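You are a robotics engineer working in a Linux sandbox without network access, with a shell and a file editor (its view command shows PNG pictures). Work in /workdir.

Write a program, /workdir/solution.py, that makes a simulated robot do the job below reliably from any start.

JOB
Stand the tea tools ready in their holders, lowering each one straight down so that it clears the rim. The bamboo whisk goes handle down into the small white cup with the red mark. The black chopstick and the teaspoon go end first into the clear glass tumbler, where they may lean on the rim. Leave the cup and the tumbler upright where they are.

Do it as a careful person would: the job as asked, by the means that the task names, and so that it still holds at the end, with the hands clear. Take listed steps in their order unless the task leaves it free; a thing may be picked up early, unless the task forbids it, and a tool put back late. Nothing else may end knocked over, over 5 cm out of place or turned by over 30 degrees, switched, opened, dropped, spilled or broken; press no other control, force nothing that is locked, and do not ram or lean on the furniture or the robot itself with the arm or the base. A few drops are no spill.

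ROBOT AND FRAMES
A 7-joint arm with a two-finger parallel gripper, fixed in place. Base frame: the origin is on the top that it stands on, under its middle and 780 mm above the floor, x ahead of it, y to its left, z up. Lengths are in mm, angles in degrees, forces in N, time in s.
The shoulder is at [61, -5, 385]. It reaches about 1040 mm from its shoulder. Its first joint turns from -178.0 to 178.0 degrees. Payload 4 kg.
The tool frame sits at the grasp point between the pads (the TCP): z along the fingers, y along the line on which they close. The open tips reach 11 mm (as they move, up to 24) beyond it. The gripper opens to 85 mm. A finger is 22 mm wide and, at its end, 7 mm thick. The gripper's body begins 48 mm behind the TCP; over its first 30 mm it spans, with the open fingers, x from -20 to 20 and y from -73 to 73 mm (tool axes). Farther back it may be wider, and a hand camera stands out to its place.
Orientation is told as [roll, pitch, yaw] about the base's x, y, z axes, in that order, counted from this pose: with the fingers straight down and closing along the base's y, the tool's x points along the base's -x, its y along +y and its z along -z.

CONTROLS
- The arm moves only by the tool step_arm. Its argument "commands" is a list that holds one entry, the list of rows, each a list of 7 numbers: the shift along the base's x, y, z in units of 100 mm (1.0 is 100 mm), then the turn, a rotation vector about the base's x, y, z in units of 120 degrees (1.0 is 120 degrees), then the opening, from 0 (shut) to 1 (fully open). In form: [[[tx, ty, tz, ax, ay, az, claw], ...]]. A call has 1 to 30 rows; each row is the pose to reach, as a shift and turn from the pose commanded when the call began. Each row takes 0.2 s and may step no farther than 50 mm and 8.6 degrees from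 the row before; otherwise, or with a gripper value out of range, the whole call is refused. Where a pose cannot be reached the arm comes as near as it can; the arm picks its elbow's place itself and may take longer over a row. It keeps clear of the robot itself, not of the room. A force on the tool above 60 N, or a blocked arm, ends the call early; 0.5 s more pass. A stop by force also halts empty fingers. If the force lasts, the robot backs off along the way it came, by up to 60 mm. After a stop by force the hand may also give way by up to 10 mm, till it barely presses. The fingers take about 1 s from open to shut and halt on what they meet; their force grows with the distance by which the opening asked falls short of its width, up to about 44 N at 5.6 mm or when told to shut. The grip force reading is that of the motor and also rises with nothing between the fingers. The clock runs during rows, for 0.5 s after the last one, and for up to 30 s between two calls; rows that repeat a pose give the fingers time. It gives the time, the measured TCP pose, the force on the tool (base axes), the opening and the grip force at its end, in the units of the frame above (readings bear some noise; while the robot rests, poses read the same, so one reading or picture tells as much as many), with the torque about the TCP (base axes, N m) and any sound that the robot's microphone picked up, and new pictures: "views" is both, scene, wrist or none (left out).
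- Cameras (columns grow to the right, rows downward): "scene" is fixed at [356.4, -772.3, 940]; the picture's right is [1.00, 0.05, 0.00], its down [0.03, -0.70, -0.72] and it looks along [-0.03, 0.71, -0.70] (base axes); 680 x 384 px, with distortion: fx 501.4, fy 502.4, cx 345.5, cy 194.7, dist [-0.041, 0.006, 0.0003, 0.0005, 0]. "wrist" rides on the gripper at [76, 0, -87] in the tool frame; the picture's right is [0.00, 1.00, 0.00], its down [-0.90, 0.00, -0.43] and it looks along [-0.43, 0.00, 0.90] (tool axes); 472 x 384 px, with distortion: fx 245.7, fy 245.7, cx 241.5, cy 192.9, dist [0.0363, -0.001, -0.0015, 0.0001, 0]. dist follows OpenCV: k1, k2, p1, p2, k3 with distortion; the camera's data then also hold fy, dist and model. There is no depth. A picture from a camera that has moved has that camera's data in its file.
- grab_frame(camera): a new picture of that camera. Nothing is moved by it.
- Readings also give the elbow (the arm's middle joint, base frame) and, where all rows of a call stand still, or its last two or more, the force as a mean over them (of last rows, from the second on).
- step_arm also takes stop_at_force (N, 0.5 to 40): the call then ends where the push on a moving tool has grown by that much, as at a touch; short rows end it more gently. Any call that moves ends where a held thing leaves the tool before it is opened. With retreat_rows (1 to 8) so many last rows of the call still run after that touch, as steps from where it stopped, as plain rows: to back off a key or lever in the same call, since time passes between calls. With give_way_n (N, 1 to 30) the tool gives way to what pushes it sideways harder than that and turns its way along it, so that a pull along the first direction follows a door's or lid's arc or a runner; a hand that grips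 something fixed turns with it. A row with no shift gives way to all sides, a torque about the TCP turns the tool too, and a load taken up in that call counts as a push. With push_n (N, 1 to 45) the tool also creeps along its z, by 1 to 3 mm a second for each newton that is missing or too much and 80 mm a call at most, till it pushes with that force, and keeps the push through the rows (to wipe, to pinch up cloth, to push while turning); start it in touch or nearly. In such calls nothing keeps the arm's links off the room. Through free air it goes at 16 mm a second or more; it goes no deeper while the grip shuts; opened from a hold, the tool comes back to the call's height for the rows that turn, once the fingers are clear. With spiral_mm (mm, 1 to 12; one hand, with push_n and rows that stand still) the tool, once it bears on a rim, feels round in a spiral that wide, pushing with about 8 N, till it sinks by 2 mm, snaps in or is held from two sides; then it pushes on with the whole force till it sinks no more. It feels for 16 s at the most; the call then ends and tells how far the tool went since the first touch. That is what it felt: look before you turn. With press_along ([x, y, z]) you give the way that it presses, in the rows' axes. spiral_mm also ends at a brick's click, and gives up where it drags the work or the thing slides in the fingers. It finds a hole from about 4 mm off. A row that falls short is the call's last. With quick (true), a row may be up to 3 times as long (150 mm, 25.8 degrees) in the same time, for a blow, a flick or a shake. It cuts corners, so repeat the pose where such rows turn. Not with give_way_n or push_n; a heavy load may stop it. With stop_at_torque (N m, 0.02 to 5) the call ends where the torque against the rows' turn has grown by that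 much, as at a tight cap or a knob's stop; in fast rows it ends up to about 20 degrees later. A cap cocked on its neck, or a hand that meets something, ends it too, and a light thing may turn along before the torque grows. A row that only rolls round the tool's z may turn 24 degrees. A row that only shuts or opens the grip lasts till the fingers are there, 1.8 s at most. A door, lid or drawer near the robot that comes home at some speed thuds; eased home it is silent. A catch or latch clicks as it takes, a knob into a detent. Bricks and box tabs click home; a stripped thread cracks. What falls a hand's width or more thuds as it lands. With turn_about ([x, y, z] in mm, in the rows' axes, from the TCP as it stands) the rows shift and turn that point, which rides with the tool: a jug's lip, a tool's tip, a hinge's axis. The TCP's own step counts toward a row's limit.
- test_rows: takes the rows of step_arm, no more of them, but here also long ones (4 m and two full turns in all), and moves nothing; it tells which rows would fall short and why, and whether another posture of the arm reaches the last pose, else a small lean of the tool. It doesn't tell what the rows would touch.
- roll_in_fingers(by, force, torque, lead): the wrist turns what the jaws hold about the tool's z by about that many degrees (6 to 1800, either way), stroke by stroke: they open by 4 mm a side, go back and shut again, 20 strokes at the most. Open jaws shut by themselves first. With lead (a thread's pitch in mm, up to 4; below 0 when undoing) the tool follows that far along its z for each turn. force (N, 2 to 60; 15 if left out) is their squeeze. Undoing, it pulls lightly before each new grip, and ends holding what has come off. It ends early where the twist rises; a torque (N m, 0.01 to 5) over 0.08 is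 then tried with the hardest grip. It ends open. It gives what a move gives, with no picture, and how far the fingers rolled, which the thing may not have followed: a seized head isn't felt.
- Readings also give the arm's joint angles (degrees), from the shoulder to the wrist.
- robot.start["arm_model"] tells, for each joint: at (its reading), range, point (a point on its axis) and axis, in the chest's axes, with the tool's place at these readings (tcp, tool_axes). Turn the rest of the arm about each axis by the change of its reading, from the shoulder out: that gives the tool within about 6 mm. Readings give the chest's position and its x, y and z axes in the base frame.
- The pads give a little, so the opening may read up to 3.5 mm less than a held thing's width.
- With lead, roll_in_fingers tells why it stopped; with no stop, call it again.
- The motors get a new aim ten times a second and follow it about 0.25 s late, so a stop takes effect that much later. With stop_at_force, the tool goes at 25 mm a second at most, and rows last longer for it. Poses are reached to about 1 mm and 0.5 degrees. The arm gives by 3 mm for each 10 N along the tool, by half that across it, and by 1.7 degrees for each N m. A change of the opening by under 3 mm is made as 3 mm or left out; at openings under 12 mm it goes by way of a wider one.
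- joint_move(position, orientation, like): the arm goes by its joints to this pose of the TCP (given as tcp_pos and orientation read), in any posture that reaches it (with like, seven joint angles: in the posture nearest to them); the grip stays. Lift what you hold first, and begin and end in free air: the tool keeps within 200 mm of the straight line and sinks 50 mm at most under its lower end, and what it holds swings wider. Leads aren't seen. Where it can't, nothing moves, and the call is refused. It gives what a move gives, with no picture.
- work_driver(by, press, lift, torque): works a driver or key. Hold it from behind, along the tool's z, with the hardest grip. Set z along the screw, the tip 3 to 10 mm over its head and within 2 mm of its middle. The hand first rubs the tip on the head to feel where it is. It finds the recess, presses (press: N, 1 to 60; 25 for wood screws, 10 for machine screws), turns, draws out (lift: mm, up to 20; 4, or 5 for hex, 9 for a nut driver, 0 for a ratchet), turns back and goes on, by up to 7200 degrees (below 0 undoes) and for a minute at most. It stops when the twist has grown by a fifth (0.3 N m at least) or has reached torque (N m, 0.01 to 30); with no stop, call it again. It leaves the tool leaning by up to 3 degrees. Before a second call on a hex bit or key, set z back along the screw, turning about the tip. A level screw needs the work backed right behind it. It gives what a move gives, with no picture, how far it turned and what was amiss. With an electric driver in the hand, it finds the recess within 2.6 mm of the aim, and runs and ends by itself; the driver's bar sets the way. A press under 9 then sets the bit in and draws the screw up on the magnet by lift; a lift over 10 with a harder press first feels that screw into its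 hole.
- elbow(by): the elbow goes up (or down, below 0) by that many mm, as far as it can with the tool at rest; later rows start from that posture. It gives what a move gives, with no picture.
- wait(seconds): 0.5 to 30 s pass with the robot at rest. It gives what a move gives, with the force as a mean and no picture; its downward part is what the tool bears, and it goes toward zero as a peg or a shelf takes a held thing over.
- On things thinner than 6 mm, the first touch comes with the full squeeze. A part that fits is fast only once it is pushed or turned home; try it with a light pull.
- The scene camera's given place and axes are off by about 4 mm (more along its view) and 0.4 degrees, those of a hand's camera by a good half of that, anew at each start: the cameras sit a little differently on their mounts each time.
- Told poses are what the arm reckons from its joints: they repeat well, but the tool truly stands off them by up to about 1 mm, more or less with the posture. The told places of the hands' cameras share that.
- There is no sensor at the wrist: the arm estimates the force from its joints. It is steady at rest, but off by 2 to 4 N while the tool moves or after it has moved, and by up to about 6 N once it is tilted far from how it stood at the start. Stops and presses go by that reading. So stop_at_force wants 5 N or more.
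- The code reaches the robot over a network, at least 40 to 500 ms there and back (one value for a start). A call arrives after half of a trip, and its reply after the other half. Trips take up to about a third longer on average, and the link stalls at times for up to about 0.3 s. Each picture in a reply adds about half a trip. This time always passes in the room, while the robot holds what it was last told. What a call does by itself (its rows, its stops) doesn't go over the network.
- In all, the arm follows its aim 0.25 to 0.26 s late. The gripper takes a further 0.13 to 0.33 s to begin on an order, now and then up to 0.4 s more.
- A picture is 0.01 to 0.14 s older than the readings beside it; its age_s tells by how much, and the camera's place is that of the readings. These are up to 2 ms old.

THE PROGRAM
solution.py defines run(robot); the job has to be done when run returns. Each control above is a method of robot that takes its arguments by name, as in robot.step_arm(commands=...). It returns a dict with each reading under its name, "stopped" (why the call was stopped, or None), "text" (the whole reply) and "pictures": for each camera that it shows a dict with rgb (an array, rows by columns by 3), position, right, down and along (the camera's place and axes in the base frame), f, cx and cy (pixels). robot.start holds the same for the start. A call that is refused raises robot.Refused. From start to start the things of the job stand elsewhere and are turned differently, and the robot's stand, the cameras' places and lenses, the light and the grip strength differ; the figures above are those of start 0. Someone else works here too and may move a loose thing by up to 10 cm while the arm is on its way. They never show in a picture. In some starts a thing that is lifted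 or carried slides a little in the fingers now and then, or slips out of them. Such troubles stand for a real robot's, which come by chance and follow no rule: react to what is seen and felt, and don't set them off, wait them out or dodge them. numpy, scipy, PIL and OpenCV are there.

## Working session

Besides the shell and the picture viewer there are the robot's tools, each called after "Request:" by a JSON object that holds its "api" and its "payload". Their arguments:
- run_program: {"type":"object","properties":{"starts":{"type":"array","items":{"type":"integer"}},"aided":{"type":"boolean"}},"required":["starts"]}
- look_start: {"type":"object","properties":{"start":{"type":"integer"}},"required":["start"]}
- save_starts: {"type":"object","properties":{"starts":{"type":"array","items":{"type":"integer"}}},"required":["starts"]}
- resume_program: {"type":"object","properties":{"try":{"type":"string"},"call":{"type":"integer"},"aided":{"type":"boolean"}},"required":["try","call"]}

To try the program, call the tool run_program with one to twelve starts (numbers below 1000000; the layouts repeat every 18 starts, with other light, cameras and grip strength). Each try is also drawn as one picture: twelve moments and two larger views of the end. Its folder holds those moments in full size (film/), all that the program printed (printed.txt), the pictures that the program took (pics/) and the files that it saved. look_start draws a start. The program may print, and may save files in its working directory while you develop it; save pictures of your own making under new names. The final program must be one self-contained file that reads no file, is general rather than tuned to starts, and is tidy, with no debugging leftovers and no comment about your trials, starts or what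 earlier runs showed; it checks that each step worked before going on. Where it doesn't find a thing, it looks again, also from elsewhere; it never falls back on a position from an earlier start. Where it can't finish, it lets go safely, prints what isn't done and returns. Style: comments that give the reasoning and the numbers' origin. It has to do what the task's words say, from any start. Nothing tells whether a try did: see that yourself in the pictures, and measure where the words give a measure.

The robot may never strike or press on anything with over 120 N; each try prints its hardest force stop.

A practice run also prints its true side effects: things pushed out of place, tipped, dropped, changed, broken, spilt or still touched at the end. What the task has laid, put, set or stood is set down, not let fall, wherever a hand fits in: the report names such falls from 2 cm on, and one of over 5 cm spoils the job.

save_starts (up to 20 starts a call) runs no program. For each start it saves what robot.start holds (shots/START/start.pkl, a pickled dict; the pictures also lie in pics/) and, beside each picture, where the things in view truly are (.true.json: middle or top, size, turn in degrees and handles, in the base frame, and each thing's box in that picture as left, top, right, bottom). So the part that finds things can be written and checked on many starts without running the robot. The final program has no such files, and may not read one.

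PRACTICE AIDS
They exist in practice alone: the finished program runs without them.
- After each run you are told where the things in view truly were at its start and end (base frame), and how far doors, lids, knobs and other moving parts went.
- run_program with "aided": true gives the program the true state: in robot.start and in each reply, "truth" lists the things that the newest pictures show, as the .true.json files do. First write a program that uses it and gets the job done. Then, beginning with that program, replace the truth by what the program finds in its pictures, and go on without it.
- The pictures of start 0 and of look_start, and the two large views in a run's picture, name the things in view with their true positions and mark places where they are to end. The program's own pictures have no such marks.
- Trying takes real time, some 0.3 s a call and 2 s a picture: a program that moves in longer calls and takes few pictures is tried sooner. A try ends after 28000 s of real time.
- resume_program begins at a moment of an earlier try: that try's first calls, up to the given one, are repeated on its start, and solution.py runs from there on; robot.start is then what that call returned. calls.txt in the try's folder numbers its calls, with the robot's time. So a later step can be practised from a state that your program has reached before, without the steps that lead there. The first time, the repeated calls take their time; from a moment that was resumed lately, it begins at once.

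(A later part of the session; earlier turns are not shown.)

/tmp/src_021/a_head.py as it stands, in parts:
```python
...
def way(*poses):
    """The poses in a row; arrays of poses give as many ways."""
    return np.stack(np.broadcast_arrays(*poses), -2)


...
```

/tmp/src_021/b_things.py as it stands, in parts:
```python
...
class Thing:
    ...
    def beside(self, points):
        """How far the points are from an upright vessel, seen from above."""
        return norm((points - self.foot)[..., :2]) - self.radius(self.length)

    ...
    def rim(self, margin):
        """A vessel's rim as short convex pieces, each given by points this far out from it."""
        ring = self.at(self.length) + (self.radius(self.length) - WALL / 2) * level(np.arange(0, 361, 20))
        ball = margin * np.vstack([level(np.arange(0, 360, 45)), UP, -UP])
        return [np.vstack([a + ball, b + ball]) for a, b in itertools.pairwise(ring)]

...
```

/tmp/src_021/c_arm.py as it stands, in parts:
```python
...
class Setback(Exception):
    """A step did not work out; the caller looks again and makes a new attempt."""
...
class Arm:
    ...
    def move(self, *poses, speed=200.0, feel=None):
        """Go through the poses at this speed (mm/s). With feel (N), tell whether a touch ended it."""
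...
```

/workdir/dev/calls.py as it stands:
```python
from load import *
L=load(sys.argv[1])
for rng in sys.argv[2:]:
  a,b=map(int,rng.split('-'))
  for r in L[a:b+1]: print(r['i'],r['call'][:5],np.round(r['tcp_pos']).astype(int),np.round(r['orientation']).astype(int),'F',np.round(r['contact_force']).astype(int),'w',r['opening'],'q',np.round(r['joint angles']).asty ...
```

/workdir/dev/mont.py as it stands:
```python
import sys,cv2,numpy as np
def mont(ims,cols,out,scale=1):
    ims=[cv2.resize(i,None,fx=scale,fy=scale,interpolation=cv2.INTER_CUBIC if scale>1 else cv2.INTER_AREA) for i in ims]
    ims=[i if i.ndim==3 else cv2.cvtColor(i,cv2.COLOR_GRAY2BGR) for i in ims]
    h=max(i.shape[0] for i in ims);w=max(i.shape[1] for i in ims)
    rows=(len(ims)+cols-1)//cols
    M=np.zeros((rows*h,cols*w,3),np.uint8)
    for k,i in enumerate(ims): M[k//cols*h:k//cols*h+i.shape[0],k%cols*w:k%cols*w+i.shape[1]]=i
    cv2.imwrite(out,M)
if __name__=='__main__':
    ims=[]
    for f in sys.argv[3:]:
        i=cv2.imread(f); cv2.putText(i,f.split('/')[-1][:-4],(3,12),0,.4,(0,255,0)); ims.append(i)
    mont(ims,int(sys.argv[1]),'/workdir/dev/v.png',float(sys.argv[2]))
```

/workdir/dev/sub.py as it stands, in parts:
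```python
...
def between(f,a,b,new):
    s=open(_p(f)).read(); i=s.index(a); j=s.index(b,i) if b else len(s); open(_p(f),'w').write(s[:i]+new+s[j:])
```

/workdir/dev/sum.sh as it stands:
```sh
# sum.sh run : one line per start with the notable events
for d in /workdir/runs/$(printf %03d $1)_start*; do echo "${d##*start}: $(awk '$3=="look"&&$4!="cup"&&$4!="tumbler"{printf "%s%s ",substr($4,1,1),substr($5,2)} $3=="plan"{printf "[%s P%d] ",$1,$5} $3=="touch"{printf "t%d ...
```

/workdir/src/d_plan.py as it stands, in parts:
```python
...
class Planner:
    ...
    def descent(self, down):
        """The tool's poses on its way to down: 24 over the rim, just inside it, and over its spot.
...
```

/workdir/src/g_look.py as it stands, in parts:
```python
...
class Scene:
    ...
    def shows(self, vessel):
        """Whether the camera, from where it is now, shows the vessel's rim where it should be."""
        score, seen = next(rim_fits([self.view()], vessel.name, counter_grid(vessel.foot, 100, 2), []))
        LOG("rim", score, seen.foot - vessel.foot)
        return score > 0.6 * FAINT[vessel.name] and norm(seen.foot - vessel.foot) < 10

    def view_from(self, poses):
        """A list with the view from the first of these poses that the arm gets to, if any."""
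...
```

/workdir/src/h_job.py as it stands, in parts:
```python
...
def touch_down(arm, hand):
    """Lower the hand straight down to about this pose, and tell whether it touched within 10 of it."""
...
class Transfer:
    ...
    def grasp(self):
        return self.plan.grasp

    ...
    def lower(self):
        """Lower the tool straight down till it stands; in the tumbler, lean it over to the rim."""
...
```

Request:
{"api": "run_program", "payload": {"starts": [217,208,193,218,220]}}

```text
start 217: the program ran to its end; ended at 547 s after 438 calls; force stops 0; side effects: none; picture: runs/032_start217/film.png
truly, at the start (base frame, mm): bamboo whisk middle [508.0, 6.0, 54.0], turned 150.0 degrees; sake cup top [450.0, 135.0, 5.0], turned 134.0 degrees; teaspoon middle [460.0, -57.0, 7.0], turned -37.0 degrees; chopstick middle [339.0, -28.0, 4.0], turned -135.0 degrees; plastic cup middle [574.0, 175.0, 146.0], turned -135.0 degrees; plastic cup middle [574.0, 175.0, 141.0], turned -135.0 degrees; plastic cup middle [574.0, 175.0, 136.0], turned -135.0 degrees; plastic cup middle [574.0, 175.0, 131.0], turned -135.0 degrees; plastic cup middle [574.0, 175.0, 126.0], turned -135.0 degrees; plastic cup middle [574.0, 175.0, 121.0], turned -135.0 degrees; plastic cup middle [574.0, 175.0, 116.0], turned -135.0 degrees; plastic cup middle [574.0, 175.0, 111.0], turned -135.0 degrees; plastic cup middle [574.0, 175.0, 106.0], turned -135.0 degrees; plastic cup middle [574.0, 175.0, 101.0], turned -135.0 degrees; plastic cup middle [574.0, 175.0, 96.0], turned -135.0 degrees; plastic cup middle [574.0, 175.0, 92.0], turned -135.0 degrees
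truly, at the end (base frame, mm): bamboo whisk middle [450.0, 138.0, 59.0], turned 125.0 degrees; sake cup top [450.0, 135.0, 5.0], turned 134.0 degrees; teaspoon middle [380.0, -182.0, 68.0], turned -132.0 degrees; tumbler top [370.0, -190.0, 12.0], turned -141.0 degrees; chopstick middle [574.0, -181.0, 73.0], turned 58.0 degrees; tumbler middle [370.0, -190.0, 46.0], turned -141.0 degrees; plastic glove middle [196.0, -241.0, 2.0], its own corners [[163.0, -123.0, 0.0], [53.0, -215.0, 0.0], [121.0, -340.0, 16.0], [316.0, -269.0, 10.0]], 100% lying open; plastic glove middle [195.0, -252.0, 0.0], its own corners [[141.0, -126.0, 0.0], [49.0, -239.0, 0.0], [126.0, -366.0, 1.0], [329.0, -324.0, 0.0]], 100% lying open; small cup middle [450.0, 135.0, 23.0], turned 134.0 degrees; plastic cup middle [574.0, 175.0, 146.0], turned -135.0 degrees; plastic cup middle [574.0, 175.0, 141.0], turned -135.0 degrees; plastic cup middle [574.0, 175.0, 136.0], turned -135.0 degrees; plastic cup middle [574.0, 175.0, 131.0], turned -135.0 degrees; steel mixing bowl middle [578.0, -266.0, 49.0], turned -135.0 degrees; plastic cup middle [574.0, 175.0, 126.0], turned -135.0 degrees; plastic cup middle [574.0, 175.0, 121.0], turned -135.0 degrees
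truly, parts that move: kettle switch turns from 0 (shut) to 14 (open) degrees: 0 at the start, 0 to 0 on the way, 0 at the end; kettle lid turns from 0 (shut) to 82 (open) degrees: -0 at the start, -0 to -0 on the way, -0 at the end; kitchen scale tare button slides from 0 (shut) to 2 (open) mm: -0 at the start, -0 to -0 on the way, -0 at the end
The whisk stands in the cup.
The chopstick stands in the tumbler.
The teaspoon stands in the tumbler.

start 208: the program ran to its end; ended at 488 s after 341 calls; force stops 0; side effects: none; picture: runs/032_start208/film.png
truly, at the start (base frame, mm): bamboo whisk middle [502.0, 69.0, 54.0], turned 107.0 degrees; sake cup top [667.0, 243.0, 5.0], turned -68.0 degrees; teaspoon middle [529.0, -11.0, 7.0], turned 44.0 degrees; chopstick middle [340.0, -9.0, 4.0], turned -131.0 degrees; plastic cup middle [574.0, 175.0, 146.0], turned -135.0 degrees; plastic cup middle [574.0, 175.0, 141.0], turned -135.0 degrees; plastic cup middle [574.0, 175.0, 136.0], turned -135.0 degrees; plastic cup middle [574.0, 175.0, 131.0], turned -135.0 degrees; plastic cup middle [574.0, 175.0, 126.0], turned -135.0 degrees; plastic cup middle [574.0, 175.0, 121.0], turned -135.0 degrees; plastic cup middle [574.0, 175.0, 116.0], turned -135.0 degrees; plastic cup middle [574.0, 175.0, 111.0], turned -135.0 degrees; plastic cup middle [574.0, 175.0, 106.0], turned -135.0 degrees; plastic cup middle [574.0, 175.0, 101.0], turned -135.0 degrees; plastic cup middle [574.0, 175.0, 96.0], turned -135.0 degrees; plastic cup middle [574.0, 175.0, 92.0], turned -135.0 degrees
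truly, at the end (base frame, mm): bamboo whisk middle [666.0, 242.0, 59.0], turned 97.0 degrees; sake cup top [667.0, 243.0, 5.0], turned -68.0 degrees; teaspoon middle [399.0, -92.0, 67.0], turned -118.0 degrees; tumbler top [393.0, -103.0, 12.0], turned 134.0 degrees; chopstick middle [360.0, -80.0, 104.0], turned -29.0 degrees; tumbler middle [393.0, -103.0, 46.0], turned 134.0 degrees; steel mixing bowl middle [578.0, -266.0, 49.0], turned -135.0 degrees; small dish middle [633.0, -33.0, 12.0], turned -65.0 degrees; plastic cup middle [574.0, 175.0, 146.0], turned -135.0 degrees; plastic cup middle [574.0, 175.0, 141.0], turned -135.0 degrees; plastic cup middle [574.0, 175.0, 136.0], turned -135.0 degrees; plastic cup middle [574.0, 175.0, 131.0], turned -135.0 degrees; plastic cup middle [574.0, 175.0, 126.0], turned -135.0 degrees; plastic cup middle [574.0, 175.0, 121.0], turned -135.0 degrees; plastic cup middle [574.0, 175.0, 116.0], turned -135.0 degrees; plastic cup middle [574.0, 175.0, 111.0], turned -135.0 degrees
truly, parts that move: kettle switch turns from 0 (shut) to 14 (open) degrees: 0 at the start, 0 to 0 on the way, 0 at the end; kettle lid turns from 0 (shut) to 82 (open) degrees: -0 at the start, -0 to -0 on the way, -0 at the end
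The whisk stands in the cup.
The chopstick stands in the tumbler.
The teaspoon stands in the tumbler.

start 193: the program ran to its end; ended at 475 s after 395 calls; force stops 0; side effects: none; picture: runs/032_start193/film.png
truly, at the start (base frame, mm): bamboo whisk middle [673.0, 214.0, 54.0], turned 53.0 degrees; sake cup top [746.0, 419.0, 5.0], turned -32.0 degrees; teaspoon middle [583.0, 185.0, 7.0], turned 155.0 degrees; chopstick middle [424.0, 33.0, 4.0], turned -45.0 degrees; plastic cup middle [715.0, 316.0, 146.0], turned -135.0 degrees; plastic cup middle [715.0, 316.0, 141.0], turned -135.0 degrees; plastic cup middle [715.0, 316.0, 136.0], turned -135.0 degrees; plastic cup middle [715.0, 316.0, 131.0], turned -135.0 degrees; plastic cup middle [715.0, 316.0, 126.0], turned -135.0 degrees; plastic cup middle [715.0, 316.0, 121.0], turned -135.0 degrees; plastic cup middle [715.0, 316.0, 116.0], turned -135.0 degrees; plastic cup middle [715.0, 316.0, 111.0], turned -135.0 degrees; plastic cup middle [715.0, 316.0, 106.0], turned -135.0 degrees; plastic cup middle [715.0, 316.0, 101.0], turned -135.0 degrees; plastic cup middle [715.0, 316.0, 96.0], turned -135.0 degrees; plastic cup middle [715.0, 316.0, 92.0], turned -135.0 degrees
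truly, at the end (base frame, mm): bamboo whisk middle [744.0, 421.0, 59.0], turned 28.0 degrees; sake cup top [746.0, 419.0, 5.0], turned -32.0 degrees; teaspoon middle [475.0, 92.0, 71.0], turned 114.0 degrees; tumbler top [470.0, 109.0, 12.0], turned -7.0 degrees; chopstick middle [429.0, 94.0, 105.0], turned -150.0 degrees; tumbler middle [470.0, 109.0, 46.0], turned -7.0 degrees; plastic cup middle [715.0, 316.0, 146.0], turned -135.0 degrees; plastic cup middle [715.0, 316.0, 141.0], turned -135.0 degrees; plastic cup middle [715.0, 316.0, 136.0], turned -135.0 degrees; plastic cup middle [715.0, 316.0, 131.0], turned -135.0 degrees; plastic cup middle [715.0, 316.0, 126.0], turned -135.0 degrees; plastic cup middle [715.0, 316.0, 121.0], turned -135.0 degrees; plastic cup middle [715.0, 316.0, 116.0], turned -135.0 degrees; plastic cup middle [715.0, 316.0, 111.0], turned -135.0 degrees; plastic cup middle [715.0, 316.0, 106.0], turned -135.0 degrees; plastic cup middle [715.0, 316.0, 101.0], turned -135.0 degrees
truly, parts that move: kettle switch turns from 0 (shut) to 14 (open) degrees: 0 at the start, 0 to 0 on the way, 0 at the end; kettle lid turns from 0 (shut) to 82 (open) degrees: -0 at the start, -0 to -0 on the way, -0 at the end; kitchen scale tare button slides from 0 (shut) to 2 (open) mm: -0 at the start, -0 to -0 on the way, -0 at the end
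The whisk stands in the cup.
The chopstick stands in the tumbler.
The teaspoon stands in the tumbler.

start 218: the program ran to its end; ended at 491 s after 392 calls; force stops 0; side effects: none; picture: runs/032_start218/film.png
truly, at the start (base frame, mm): bamboo whisk middle [512.0, 68.0, 54.0], turned 44.0 degrees; sake cup top [833.0, 115.0, 5.0], turned -12.0 degrees; teaspoon middle [458.0, -29.0, 7.0], turned 170.0 degrees; chopstick middle [339.0, -28.0, 4.0], turned -135.0 degrees; plastic cup middle [574.0, 175.0, 146.0], turned -135.0 degrees; plastic cup middle [574.0, 175.0, 141.0], turned -135.0 degrees; plastic cup middle [574.0, 175.0, 136.0], turned -135.0 degrees; plastic cup middle [574.0, 175.0, 131.0], turned -135.0 degrees; plastic cup middle [574.0, 175.0, 126.0], turned -135.0 degrees; plastic cup middle [574.0, 175.0, 121.0], turned -135.0 degrees; plastic cup middle [574.0, 175.0, 116.0], turned -135.0 degrees; plastic cup middle [574.0, 175.0, 111.0], turned -135.0 degrees; plastic cup middle [574.0, 175.0, 106.0], turned -135.0 degrees; plastic cup middle [574.0, 175.0, 101.0], turned -135.0 degrees; plastic cup middle [574.0, 175.0, 96.0], turned -135.0 degrees; plastic cup middle [574.0, 175.0, 92.0], turned -135.0 degrees
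truly, at the end (base frame, mm): bamboo whisk middle [832.0, 115.0, 59.0], turned -1.0 degrees; sake cup top [833.0, 115.0, 5.0], turned -12.0 degrees; teaspoon middle [373.0, -93.0, 79.0], turned -95.0 degrees; tumbler top [371.0, -125.0, 12.0], turned 153.0 degrees; chopstick middle [334.0, -107.0, 102.0], turned -31.0 degrees; tumbler middle [371.0, -125.0, 46.0], turned 153.0 degrees; steel mixing bowl middle [578.0, -266.0, 49.0], turned -135.0 degrees; plastic glove middle [196.0, -241.0, 2.0], its own corners [[163.0, -123.0, 0.0], [53.0, -215.0, 0.0], [122.0, -340.0, 16.0], [316.0, -269.0, 10.0]], 100% lying open; plastic glove middle [195.0, -252.0, 0.0], its own corners [[141.0, -126.0, 0.0], [49.0, -239.0, 0.0], [126.0, -366.0, 1.0], [329.0, -324.0, 0.0]], 100% lying open; plastic glove middle [383.0, -472.0, 0.0], its own corners [[289.0, -340.0, 0.0], [223.0, -484.0, 1.0], [421.0, -616.0, 0.0], [548.0, -442.0, 0.0]], 100% lying open; plastic glove middle [390.0, -473.0, 1.0], its own corners [[354.0, -334.0, 0.0], [237.0, -448.0, 1.0], [411.0, -614.0, 6.0], [544.0, -462.0, 6.0]], 100% lying open; small dish middle [633.0, -33.0, 12.0], turned -65.0 degrees; small dish middle [698.0, -96.0, 12.0], turned -135.0 degrees
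truly, parts that move: kettle switch turns from 0 (shut) to 14 (open) degrees: 0 at the start, 0 to 0 on the way, 0 at the end; kettle lid turns from 0 (shut) to 82 (open) degrees: -0 at the start, -0 to -0 on the way, -0 at the end
The teaspoon needs another attempt: the move ended early (stopped in row 3: the held thing left the tool; the commanded pose is now the measured one).
The whisk stands in the cup.
The chopstick stands in the tumbler.
The teaspoon stands in the tumbler.

start 220: the program ran to its end; ended at 534 s after 376 calls; force stops 0; side effects: none; picture: runs/032_start220/film.png
truly, at the start (base frame, mm): bamboo whisk middle [382.0, -269.0, 54.0], turned 6.0 degrees; sake cup top [669.0, -316.0, 5.0], turned -93.0 degrees; teaspoon middle [320.0, -400.0, 7.0], turned 180.0 degrees; chopstick middle [133.0, -211.0, 4.0], turned 78.0 degrees; plastic glove middle [-32.0, -309.0, 2.0], its own corners [[28.0, -202.0, 0.0], [-115.0, -190.0, 0.0], [-155.0, -326.0, 16.0], [33.0, -414.0, 10.0]], 100% lying open; plastic glove middle [-41.0, -316.0, 0.0], its own corners [[10.0, -188.0, 0.0], [-135.0, -204.0, 0.0], [-170.0, -348.0, 1.0], [4.0, -462.0, 0.0]], 100% lying open; steel mixing bowl middle [220.0, -597.0, 49.0], turned 180.0 degrees; plastic glove middle [-63.0, -605.0, 0.0], its own corners [[-36.0, -444.0, 0.0], [-185.0, -500.0, 1.0], [-138.0, -733.0, 0.0], [74.0, -700.0, 0.0]], 100% lying open; plastic glove middle [-59.0, -610.0, 1.0], its own corners [[14.0, -487.0, 0.0], [-150.0, -485.0, 1.0], [-144.0, -725.0, 6.0], [58.0, -712.0, 6.0]], 100% lying open; tumbler middle [260.0, -286.0, 46.0], turned 174.0 degrees
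truly, at the end (base frame, mm): bamboo whisk middle [670.0, -317.0, 59.0], turned 6.0 degrees; sake cup top [669.0, -316.0, 5.0], turned -93.0 degrees; teaspoon middle [287.0, -268.0, 80.0], turned -146.0 degrees; tumbler top [260.0, -286.0, 12.0], turned 174.0 degrees; chopstick middle [240.0, -250.0, 102.0], turned -59.0 degrees; tumbler middle [260.0, -286.0, 46.0], turned 174.0 degrees; plastic cup middle [529.0, -282.0, 146.0], turned 180.0 degrees; plastic cup middle [529.0, -282.0, 141.0], turned 180.0 degrees; plastic cup middle [529.0, -282.0, 136.0], turned 180.0 degrees; plastic cup middle [529.0, -282.0, 131.0], turned 180.0 degrees; plastic cup middle [529.0, -282.0, 126.0], turned 180.0 degrees; plastic cup middle [529.0, -282.0, 121.0], turned 180.0 degrees; plastic cup middle [529.0, -282.0, 116.0], turned 180.0 degrees; plastic cup middle [529.0, -282.0, 111.0], turned 180.0 degrees; plastic cup middle [529.0, -282.0, 106.0], turned 180.0 degrees; plastic cup middle [529.0, -282.0, 101.0], turned 180.0 degrees
The chopstick needs another attempt: the fingers did not get a good hold of it.
The whisk stands in the cup.
The chopstick stands in the tumbler.
The teaspoon stands in the tumbler.
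```

```bash
cd /workdir && sh dev/sum.sh 32; cut -c1-200 runs/032_start217/notes.txt; grep -h " rim " runs/032_*/notes.txt
```

```text
193: S w.48 [47 P22] Ht3 Ht1 t-1 w.42 c.58 [102 P3] t0 t-1 c.47 t.41 [153 P20] t0 t0 t.10 w.42 c.28 S c.39 t.09 
208: S w.51 [49 P3] Ht1 t0 w.37 c.62 [94 P2] t0 t3 c.57 t.37 [144 P10] t0 t-3 t.12 t.12 w.39 c.51 t.11 
217: S w.45 [49 P0] Ht2 t0 w.33 c.49 [97 P3] t0 c.09 S c.17 c.10 c.09 c.16 c.16 t.40 [220 P14] t0 t-5 t.10 w.34 c.21 c.32 t.06 
218: S w.44 [50 P4] Ht8 Ht4 Ht2 t0 w.35 c.50 [103 P3] t0 t0 c.58 t.35 [161 P11] t0 !173:move_ended_early_(stopped_in t.40 [193 P14] t0 t-1 t.10 w.29 c.55 t.10 
220: S w.42 [49 P3] Ht2 t0 w.47 c.50 [100 P4] t4 !110:fingers_did_not_get_a c.42 [129 P3] t0 t-1 c.54 t.40 [177 P8] t0 t1 t.05 w.50 c.53 t.08 
36 t51 survey 13 [ 0.2  0.4 -0.7 -0.   0.2  0.1] <tumbl 370,-192,46 t0 h-180> <cup 450,136,22 t0 h-180> <whisk 510,5,54 t0 h-180> <chops 342,-28,3 t90 h-135> <teasp 460,-57,6 t90 h-37> ['mix', 'cup', 
42 t91 look cup 1.08 <cup 450,136,22 t0 h-180>
48 t101 look whisk 0.45 <whisk 509,5,54 t0 h-180>
49 t105 plan cost 0.5 flip 0 along 95 hand [  0. -10.  -0.] to [451. 136. 105. -25. -10.  -0.] final [0. 0.]
53 t113 close 100 0.60 [ 0.8 -1.6  0. ] 0 1.00
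55 t115 close 45 1.02 [ 0.5 -0.7  0. ] 0 1.00
57 t119 grip 58.00 | w 57.3 F 2.9
59 t125 above | w 57.3 F 0.4
60 t125 held <whisk 450,136,123 t0 h-25> 0.00 <whisk 451,134,123 t2 h127> [-0.1 -0.4  0.3]
63 t133 touch 0.48 | w 57.3 F 1.9
64 t134 shows False
64 t134 placed | w 57.3 F 1.9
65 t136 open | w 74.1 F 1.4
74 t148 look cup 0.63 <cup 450,134,22 t0 h-180>
80 t156 look whisk 0.33 <whisk 449,136,59 t1 h26>
88 t172 look tumbler 0.90 <tumbl 370,-192,46 t0 h-180>
96 t184 look chopstick 0.49 <chops 342,-28,3 t90 h-135>
97 t186 plan cost 3.2 flip 0 along 134 hand [-135.   30.   -0.] to [ 347. -215.  159. -135.  -60.   -0.] final [ 29. -21.]
102 t204 close 100 0.40 [-0.1  0.2  0. ] 1.40 1.00
104 t206 close 45 0.43 [ 2.6 -2.6  0. ] 5.38 1.00
106 t212 touch 0.02 | w 21.9 F 2.7
108 t214 grip 5.83 | w 4.5 F 2.5
111 t221 above | w 4.5 F -0.2
115 t231 rim 0.34 [0. 0. 0.]
116 t231 rim 0.35 [0. 0. 0.]
116 t231 shows True
117 t236 placed | w 4.5 F 1.1
118 t238 open | w 21.9 F -0.5
129 t255 look tumbler 0.91 <tumbl 370,-192,46 t0 h-180>
136 t263 look chopstick 0.09 <chops 431,-34,3 t90 h144>
169 t311 survey 13 [ 0.6  0.5 -1.  -0.   0.2  0. ] <tumbl 370,-192,46 t0 h-180> <cup 450,134,22 t0 h-180> <whisk 449,136,59 t1 h26> <chops 411,-192,98 t35 h-180> <teasp 460,-57,6 t90 h-37> ['mix', 'cu
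176 t337 look chopstick 0.17 <chops 405,-201,125 t10 h-119>
185 t350 look chopstick 0.10 <chops 488,-84,3 t90 h-40>
191 t361 look chopstick 0.09 <chops 397,-10,3 t90 h143>
197 t370 look chopstick 0.16 <chops 405,-205,125 t10 h-120>
205 t382 look chopstick 0.16 <chops 444,-46,3 t90 h-37>
212 t392 look tumbler 0.91 <tumbl 370,-192,46 t0 h-180>
219 t403 look teaspoon 0.40 <teasp 462,-59,6 t90 h-37>
220 t405 plan cost 14.7 flip 0 along 98 hand [-37.  10.  -0.] to [ 350. -212.  113. -135.  -80.   -0.] final [0. 0.]
224 t415 close 100 0.18 [0.9 1.2 0. ] 1.02 1.00
226 t416 close 45 0.17 [-1.9 -2.7  0. ] 0.58 1.00
228 t422 touch -0.25 | w 24.3 F 1.7
230 t425 grip 7.54 | w 8.1 F 1.8
234 t437 above | w 8.1 F 1.2
237 t447 touch -5.95 | w 8.1 F 4.2
239 t448 rim 0.33 [ 32. -54.   0.]
239 t448 shows False
240 t449 placed | w 8.1 F 1.1
241 t450 open | w 24.3 F 1.3
252 t468 look tumbler 0.76 <tumbl 370,-192,46 t0 h-180>
260 t477 look teaspoon 0.10 <teasp 430,-356,10 t83 h53>
266 t488 look cup 0.75 <cup 450,136,22 t0 h-180>
272 t495 look whisk 0.34 <whisk 449,137,59 t0 h-159>
280 t510 look tumbler 0.75 <tumbl 370,-192,46 t0 h-180>
287 t518 look chopstick 0.21 <chops 335,-218,124 t168 h-116>
293 t528 look chopstick 0.32 <chops 402,-164,126 t7 h159>
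299 t537 look tumbler 0.74 <tumbl 370,-190,46 t0 h-180>
307 t547 look teaspoon 0.06 <teasp 439,-344,6 t90 h54>
120 t226 rim 0.53 [0. 2. 0.]
172 t322 rim 0.40 [0. 0. 0.]
112 t252 rim 0.57 [0. 0. 0.]
163 t360 rim 0.22 [  30. -100.    0.]
115 t231 rim 0.34 [0. 0. 0.]
116 t231 rim 0.35 [0. 0. 0.]
239 t448 rim 0.33 [ 32. -54.   0.]
122 t240 rim 0.43 [-2.  0.  0.]
211 t401 rim 0.40 [-50. 100.   0.]
147 t314 rim 0.45 [-6. -4.  0.]
196 t416 rim 0.34 [ 92. -52.   0.]
```

View /workdir/runs/032_start217/film.png

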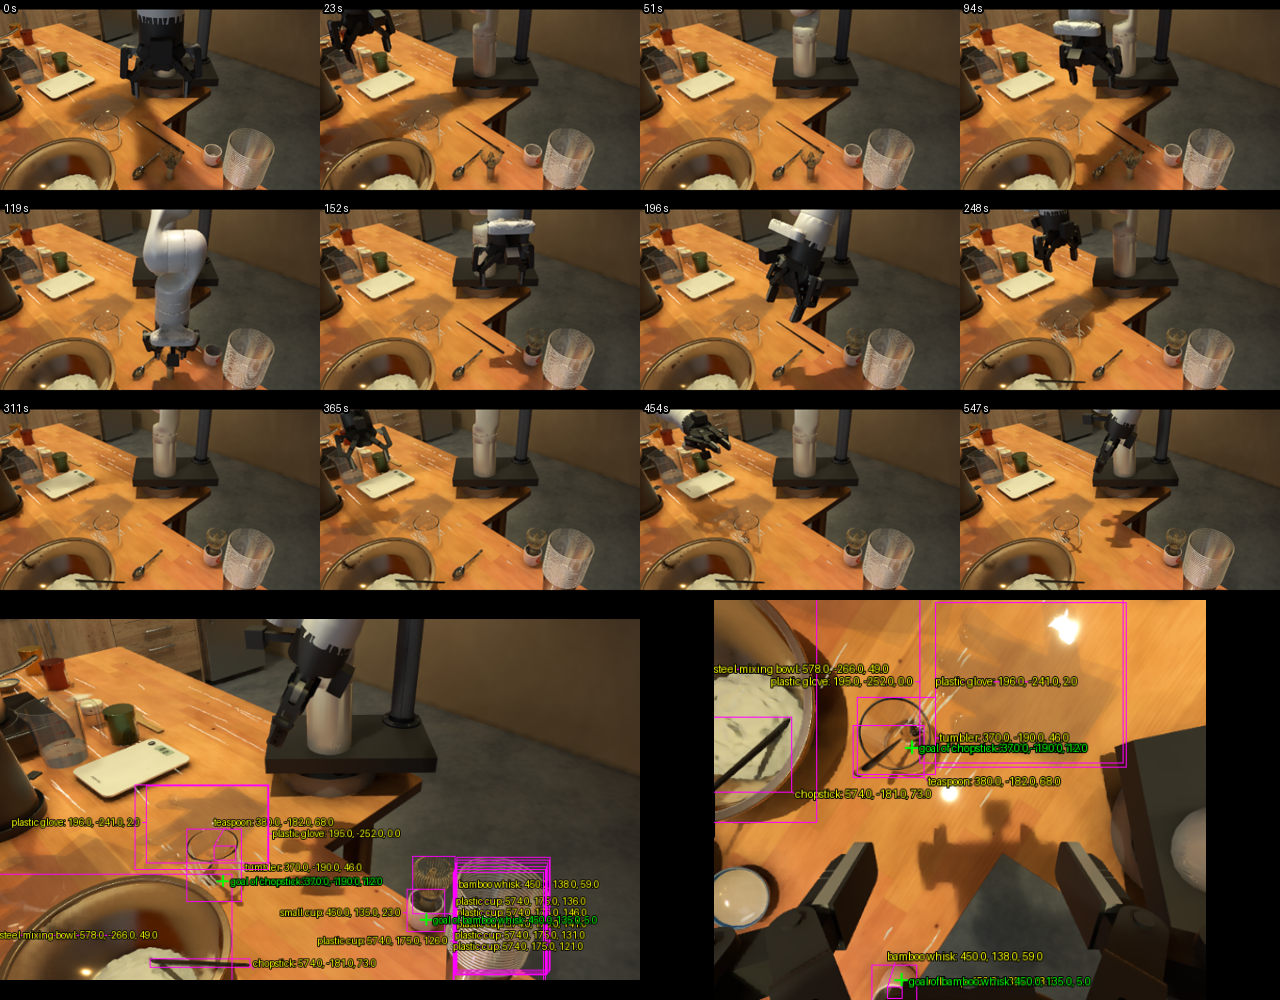

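```bash
cd /workdir/dev && python3 calls.py 32_217 103-120; python3 load.py 3 1 32_217:104,115,239 32_193:120,172 32_208:112,163 32_218:122,211 2>&1 | tail -3; cat load.py
```

```text
103 step_ [365  -5  71] [ 0 30 45] F [-2  0  2] w 21.9 q [ 56  81  73 111 -55  70 -93] el [300 340 447] 
104 grab_ [365  -5  71] [ 0 30 45] F [-2  0  2] w 21.9 q [ 56  81  73 111 -55  70 -93] el [300 340 447] 
105 step_ [368  -7  36] [ 0 30 45] F [-1  0  2] w 21.9 q [ 55  84  70 110 -59  68 -94] el [309 337 424] 
106 step_ [368  -7  26] [ 0 30 45] F [-1  0  3] w 21.9 q [ 55  85  69 110 -60  67 -93] el [309 338 414] 13: the force on the tool changed by as much as was ask
107 step_ [368  -7  26] [ 0 30 45] F [-2  0  2] w 21.9 q [ 55  85  69 110 -60  67 -93] el [309 338 414] 
108 step_ [368  -7  26] [ 0 30 45] F [-1  0  2] w 4.5 q [ 55  85  69 110 -60  67 -93] el [309 338 414] 
109 step_ [365  -5  56] [ 0 30 45] F [-1  1 -2] w 4.5 q [ 56  82  72 111 -57  68 -93] el [302 340 438] 
110 step_ [ 362 -188  265] [  0 -54  45] F [ 0 -1  0] w 4.5 q [-34  48  57 119 -65 101  -6] el [ 317 -182  664] 
111 step_ [ 353 -209  263] [  0 -60  45] F [ 0 -1  0] w 4.5 q [-43  50  50 115 -64 104  -5] el [ 295 -229  649] 
112 step_ [ 347 -215  220] [  0 -60  45] F [1 0 1] w 4.5 q [-48  55  43 114 -65  99  -1] el [ 288 -261  623] 
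113 step_ [ 347 -215  169] [  0 -60  45] F [ 1 -2  2] w 4.5 q [-49  62  40 113 -68  96   3] el [ 297 -287  581] 
114 step_ [ 347 -215  150] [  0 -60  45] F [ 0 -1  2] w 4.5 q [-50  64  40 112 -70  96   5] el [ 302 -295  563] 
115 grab_ [ 347 -215  150] [  0 -60  45] F [ 0 -1  2] w 4.5 q [-50  64  40 112 -70  96   5] el [ 302 -295  563] 
116 grab_ [ 347 -215  150] [  0 -60  45] F [ 0 -1  2] w 4.5 q [-50  64  40 112 -70  96   5] el [ 302 -295  563] 
117 step_ [ 415 -206  135] [ 24 -29  21] F [-2 -1  1] w 4.5 q [-23  60  50 104 -68  85 -45] el [ 394 -149  593] 
118 step_ [ 415 -207  135] [ 24 -29  21] F [-1 -1  0] w 21.9 q [-23  60  50 104 -68  85 -45] el [ 394 -149  594] 
119 step_ [ 405 -228  271] [ 25 -29  21] F [ 0 -2 -2] w 21.9 q [-22  46  58  98 -57  97 -55] el [ 343 -123  671] 
120 step_ [ 405 -228  271] [ 25 -29  21] F [ 0 -2 -2] w 21.9 q [-22  47  58  98 -57  97 -55] el [ 343 -124  670] 
import pickle,glob,cv2,sys,os,numpy as np
def rundir(run):
    run=str(run)
    if '_' in run:
        a,b=run.split('_'); return f'/workdir/runs/{int(a):03d}_start{b}'
    return glob.glob(f'/workdir/runs/{int(run):03d}_*')[0]
def load(run):
    d=rundir(run)
    L=pickle.load(open(d+'/log.pkl','rb'))
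    for cam in('wrist','scene'):
        fs=sorted(glob.glob(f'{d}/pics/*_{cam}.png'),key=lambda f:int(os.path.basename(f).split('_')[0]))
        es=[r for r in L if cam in r['pictures']]
        assert len(fs)>=len(es),(d,len(fs),len(es))
        for r,f in zip(es,fs[len(fs)-len(es):]): r['pictures'][cam]['file']=f
    for i,r in enumerate(L): r['i']=i
    return L
def pic(r,cam=None):
    cam=cam or list(r['pictures'])[0]
    p=dict(r['pictures'][cam]); p['rgb']=cv2.imread(p['file'])[:,:,::-1].copy(); return p
if __name__=='__main__':
    from mont import mont
    ims=[]
    for a in sys.argv[3:]:
        run,idx=a.split(':'); L=load(run)
        for i in idx.split(','):
            for r in ([L[int(i)]] if i.isdigit() else [r for r in L if r['pictures'] and r['tag'].startswith(i.replace('_',' '))]):
                im=pic(r)['rgb'][:,:,::-1].copy(); cv2.putText(im,f"{run}:{r['i']} {r['tag']}",(3,12),0,.4,(0,255,0)); ims.append(im if im.shape[1]<500 else cv2.resize(im,None,fx=472/680,fy=472/680))
    mont(ims,int(sys.argv[1]),'/workdir/dev/v.png',float(sys.argv[2]))
```

View /workdir/dev/v.png

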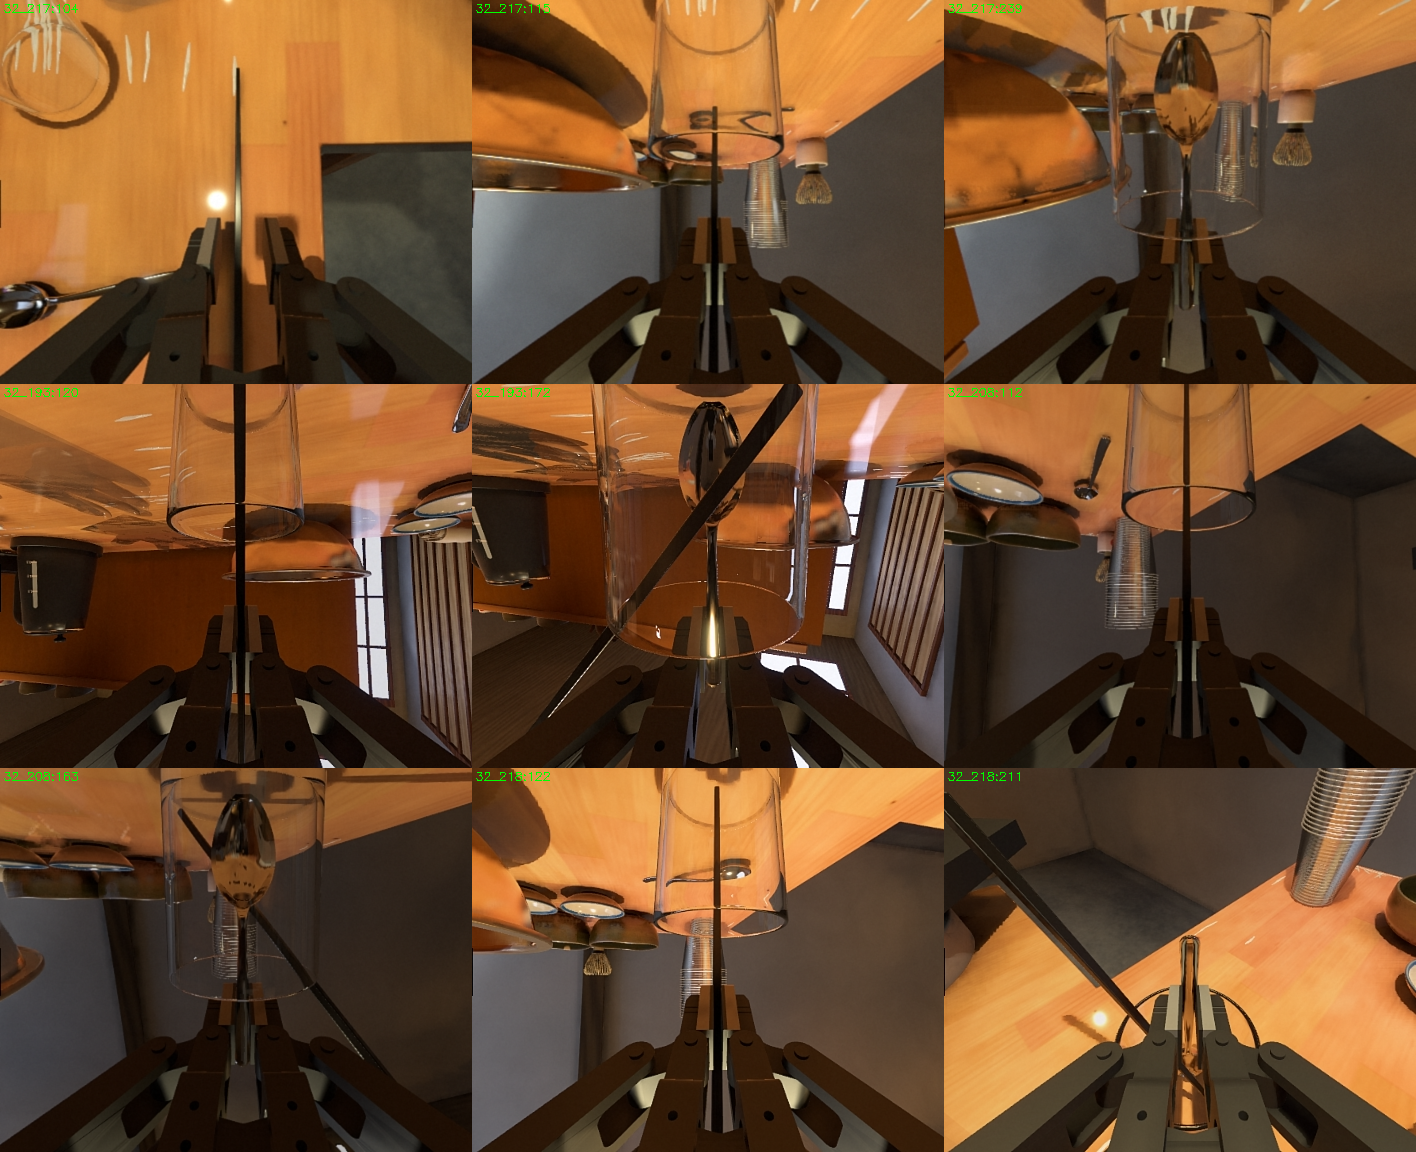

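```bash
cd /workdir && python3 - <<'E'
import sys; sys.path.insert(0,'dev')
from sub import *
between('h_job.py','''    def lower(self):''','''        if self.name != "whisk":
            height''','''    def lower(self):
        """Lower the tool straight down till it stands; in the tumbler, lean it over to the rim."""
        arm, plan, hand = self.arm, self.plan, self.grasp.hand
        if arm.move(*hand(way(*self.planner.descent(plan.down)[1:])), speed=25, feel=6):
            raise Setback("it does not clear the rim")
        # In the cup, the lightly held whisk may give way unfelt, and can do no worse than lean there.
        if not touch_down(arm, hand(plan.down)) and self.scene.known["cup"].beside(plan.down[:3]) > 0:
            raise Setback("there is nothing to set it on")
''')
between('g_look.py','    def shows(self, vessel):','    def view_from(self, poses):','')
E
sh dev/build.sh; ls dev; cat dev/t121.py | head -40; grep -h "look chopstick" runs/0{17,18,19,20,22,25,26,31,32}_*/notes.txt | awk '{print $8}' | sort | uniq -c | sort -k2 | tr '\n' ' '
```

```text
1677 solution.py
aided_run.py
base.py
build.sh
c2.py
c3.py
c_g1.pkl
c_g2.pkl
c_g3.pkl
c_g4.pkl
c_halves.pkl
c_old.pkl
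c_thirds.pkl
calls.py
close.py
cm.py
common.py
crops.py
dbg.py
dump.py
e_see_old.py
exp.sh
exp_grip.py
exp_hand.py
exp_spoon.py
final_021.py
gstats.py
h_A.pkl
h_B.pkl
h_C.pkl
h_D.pkl
h_E.pkl
h_old.pkl
hand.py
hand2.py
held.pkl
held.py
held2.py
held3.py
held4.py
held5.py
held6.py
held7.py
held8.py
ik.py
inland.pkl
layouts.pkl
layouts.py
load.py
logtail.py
looks.py
m0.png
m1.png
m2.png
maps.py
mont.py
notes.sh
o1.txt
o2.txt
plantest.py
plantest2.py
plantest3.py
pt.sh
pt3.sh
replay.py
ringtest.py
s0.png
shoves.py
show.py
spoon.py
stub.py
sub.py
sum.sh
survey_run.py
t1.py
t10.py
t104.py
t10b.py
t11.py
t110.py
t12.py
t121.py
t122.py
t123.py
t124.py
t13.py
t139.py
t140.py
t141.py
t142.py
t143.py
t150.py
t151.py
t152.py
t2.py
t3.py
t4.py
t5.py
t6.py
t7.py
t8.py
t9.py
tk.py
tooltest.py
v.png
v2.png
w0.png
w1.py
w10.py
w11.py
w12.py
w13.py
w2.py
w3.py
w4.py
w5.py
w6.py
w7.py
w8.py
w9.py
wa.pkl
wb.pkl
wc.pkl
wcal.pkl
wd.pkl
wdata.py
wf.pkl
wk.py
wk2.py
wk3.py
wk4.py
from common import *
def setup(run,i,name):
    L=load(run); ev=[e for e in L[0]['events'] if e['i']==i][-1]
    d=Dummy(); d.start=dict(L[0]); a=Arm(d); a.reading=L[i]; a.pose=pose_of(*a.measured,a.outward(a.measured[0])+a.joints[6])
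    sc=scene_at(ev); sc.arm=a
    return Planner(a,sc,sc.known[name],sc.known[HOLDERS[name]],Counter())
if __name__=='__main__':
    P=setup('18_121',47,'whisk'); print([(t.name,t.foot.round()) for t in P.things if 'cup' in t.name]); rows=[]
    for g in dict.fromkeys(o[1] for o in crown_grasps(P.tool)):
        _,downs=P.in_cup(); up=g.hand(subdivide(way(downs,downs,*P.descent(downs)[::-1]),25,20)); first=up[:,0]
        gap=gaps(hand_balls(g.spread),up,P.things); wrist=first[:,:3]-WRIST*axes(first)[...,2]
        reach=norm(wrist-P.arm.kinematics.shoulder); c=P.hand_cost(up,g)
        rows+=[(round(c[k],1),g.bend,g.skew,downs[k,3],round(gap[k]),round(reach[k])) for k in range(len(c))]
    for r in sorted(rows)[:25]: print(*r)
      2 t10       1 t140      14 t141       4 t142       1 t168       1 t36      11 t37      39 t38      71 t39       2 t40       1 t7      97 t90 
```

```bash
cd /workdir/dev && cat common.py close.py looks.py; ls -d ../runs/0{17,18,19,20,21,22,25,26,31,32}_* | wc -l
```

```text
import sys,time,glob,os; sys.path.insert(0,'/workdir/dev')
from load import *
from mont import mont
exec(''.join(open(f).read() for f in sorted(glob.glob('/workdir/src/[a-h]_*.py'))))
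NAMES={'bamboo whisk':'whisk','teaspoon':'teaspoon','chopstick':'chopstick','small cup':'cup','sake cup':'cup','tumbler':'tumbler','plastic cup':'cup stack','steel mixing bowl':'mixing bowl','tea bowl':'tea bowl','small dish':'dish'}
def view_of(r,cam='wrist'):
    R=Rotation.from_euler('xyz',r['orientation'],degrees=True).as_matrix()*[-1,1,-1]
    b=hand_balls(round(r['opening'])); b=b[b[:,2]>-80]
    v=View(pic(r,cam)); c=level(np.arange(0,360,30))@v.axes.T
    return v.without(r['tcp_pos']+R@x[:3]+(x[3]+3)*c for x in b)
def groups(L):
    out=[]
    for r in L[1:]:
        if 'wrist' not in r['pictures']: continue
        if out and out[-1][0]==r['tag'] and (r['tag']=='survey' or len(out[-1][1])<3): out[-1][1].append(r)
        else: out.append((r['tag'],[r]))
    return out
def truth(r,name):
    for t in r['truth']:
        if NAMES.get(t['name'])==name and ('centre' in t or name in('cup','tumbler')): return t
def fixed(L):
    d={}
    for r in L:
        for n in('cup','tumbler','cup stack','mixing bowl'):
            t=truth(r,n) if 'truth' in r else None
            if t and n not in d: d[n]=[np.r_[t.get('centre',t.get('top'))[:2],0]]; yaw=t['yaw'] if n=='cup stack' else locals().get('yaw')
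    R=Rotation.from_euler('z',yaw+135,degrees=True); k=d['cup stack'][0]
    for n,l in (('mixing bowl',[(578,-266)]),('dish',[(633,-33),(698,-96)]),('tea bowl',[(685,69),(787,-3)])): d[n]=[k+R.apply([x-574,y-175,0]) for x,y in l]
    return d
def runs(*ns): return [f"{int(os.path.basename(d)[:3])}_{d.split('start')[1]}" for n in ns for d in sorted(glob.glob(f'/workdir/runs/{n:03d}_*'))]
class Dummy: pass
def scene_at(ev):
    sc=Scene(None); sc.inland+=100; sc.known={k:Thing(*t) for k,t in ev['known'].items()}; sc.obstacles=[Thing(*t) for t in ev['obstacles']]; return sc
def views_at(L,ev,n=3):
    prev=max([e['i'] for e in L[0]['events'] if e['i']<ev['i'] and e['args'][0] in('look','survey','close')]+[0])
    rs=[r for r in L[prev+1:ev['i']+1] if 'wrist' in r['pictures']][-n:]; V=[view_of(r) for r in rs]
    for v in V: v.remount(ev['mount'])
    return rs,V
def fmt(a): return f"<{a.middle[0]:.0f},{a.middle[1]:.0f},{a.middle[2]:.0f} t{np.degrees(np.arccos(np.clip(a.axis[2],-1,1))):.0f} h{bearing(-a.axis):.0f}>"
from looks import *
for run in runs(*map(int,sys.argv[1:])):
    L=load(run); k=0
    for ev in L[0]['events']:
        a=ev['args']
        if a[0]=='look' and a[1] in HOLDERS: cur=a[1]
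        if a[0]=='close' and cur!='whisk':
            rs,V=views_at(L,ev); t=truth(rs[-1],cur); th=Thing(*ev['known'][cur]); out=[]
            for d in (0,-80,-45,45,80):
                h=replace(th,foot=th.at(d)); s,f=refined(V,h,False); out.append(f"{s:.2f}/{(f.middle-h.middle)@h.axis:3.0f}")
            vis=V[0].sample(V[0].hue,th.at(np.arange(-40,th.length+41,10))[None])[1][0]
            print(f"{run}:{ev['i']}",cur[:5],a[1],'moved' if t and norm(th.middle-t['centre'])>10 else '',*out,''.join('#' if x>.5 else '.' for x in vis))
"""collect all close looks with truth; evaluate in-holder and on-counter scores"""
from crops import *
def cases(ns):
  for run in runs(*ns):
    L=load(run)
    if 'events' in L[0]:
        k=0
        for ev in L[0]['events']:
            if ev['args'][0]=='look':
                rs,V=views_at(L,ev); k+=1
                if V and k<18: yield run,L,rs,V,scene_at(ev),ev['args'][1]
    else:
        G=groups(L); F=fixed(L)
        e=mount_error([view_of(r) for tag,rs in G for r in rs if tag.split()[0] in('survey','look')][:16],counter_grid((480,0),540,2))
        for tag,rs in G:
            if tag.split()[0] in('look','check') and 'stack' not in tag:
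                V=[view_of(r) for r in rs]
                for v in V: v.remount(e)
                yield run,L,rs,V,scene_at(dict(known={n:(n,F[n][0],UP) for n in FLOORS},obstacles=[(n,p,UP) for n in F if n not in FLOORS for p in F[n]])),tag.split()[1]
def last_truth(L,i,n):
    for r in L[i::-1]:
        if r['pictures'] and 'truth' in r and truth(r,n): return truth(r,n)
if __name__=='__main__':
  R={}
  for run,L,rs,V,sc,what in cases([*map(int,sys.argv[2:])]):
    for n in sys.argv[1].split(','):
        if what not in(n,HOLDERS[n]) and not(n=='teaspoon' and what=='chopstick'): continue
        t=last_truth(L,rs[-1]['i'],n); c=np.array(t['centre'],float); h=sc.known[HOLDERS[n]]
        inside=h.beside(c)<25 and c[2]>45; ctr=c if what==n else h.foot
        if what=='chopstick' and n!=what and last_truth(L,rs[-1]['i'],what)['centre'][2]<45: continue
        if n=='teaspoon': sc.known['chopstick']=sc.fits(V,'chopstick',counter_grid(ctr,200,2))[0][1]
        fits=sc.fits(V,n,counter_grid(ctr,200,2)); isin=lambda f:h.beside(f.middle)<25 and f.middle[2]>40 and (n!='whisk' or abs(f.foot[2]-5)<1)
        good=lambda f:norm(f.middle-c)<14 and(n!='whisk' or abs(np.degrees(np.arccos(np.clip(f.axis[2],-1,1)))-t['tilt'])<12)
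        key=f"{run}:{rs[-1]['i']}"
        add=lambda k,l:R.setdefault((n,k),[]).append((round(max(l+[0]),2),key))
        if inside: add('in true',[s for s,f in fits if good(f)]); add('in wrongpose/true',[s/max([s for s,f in fits if good(f)]+[.01]) for s,f in fits if isin(f) and not good(f)])
        else:
            add('in false',[s for s,f in fits if isin(f)])
            if what==n: add(('inv' if t['tilt']>170 and n=='whisk' else 'on')+' true',[s for s,f in fits if good(f)])
        add('on false',[s for s,f in fits if not isin(f) and norm((f.middle-c)[:2])>40])
  for k,l in R.items():
    l=sorted(l,reverse=not k[1].endswith(' true')); print(k,len(l),'median',l[len(l)//2][0],*[f"{a}({b})" for a,b in l[:5]])
84
```

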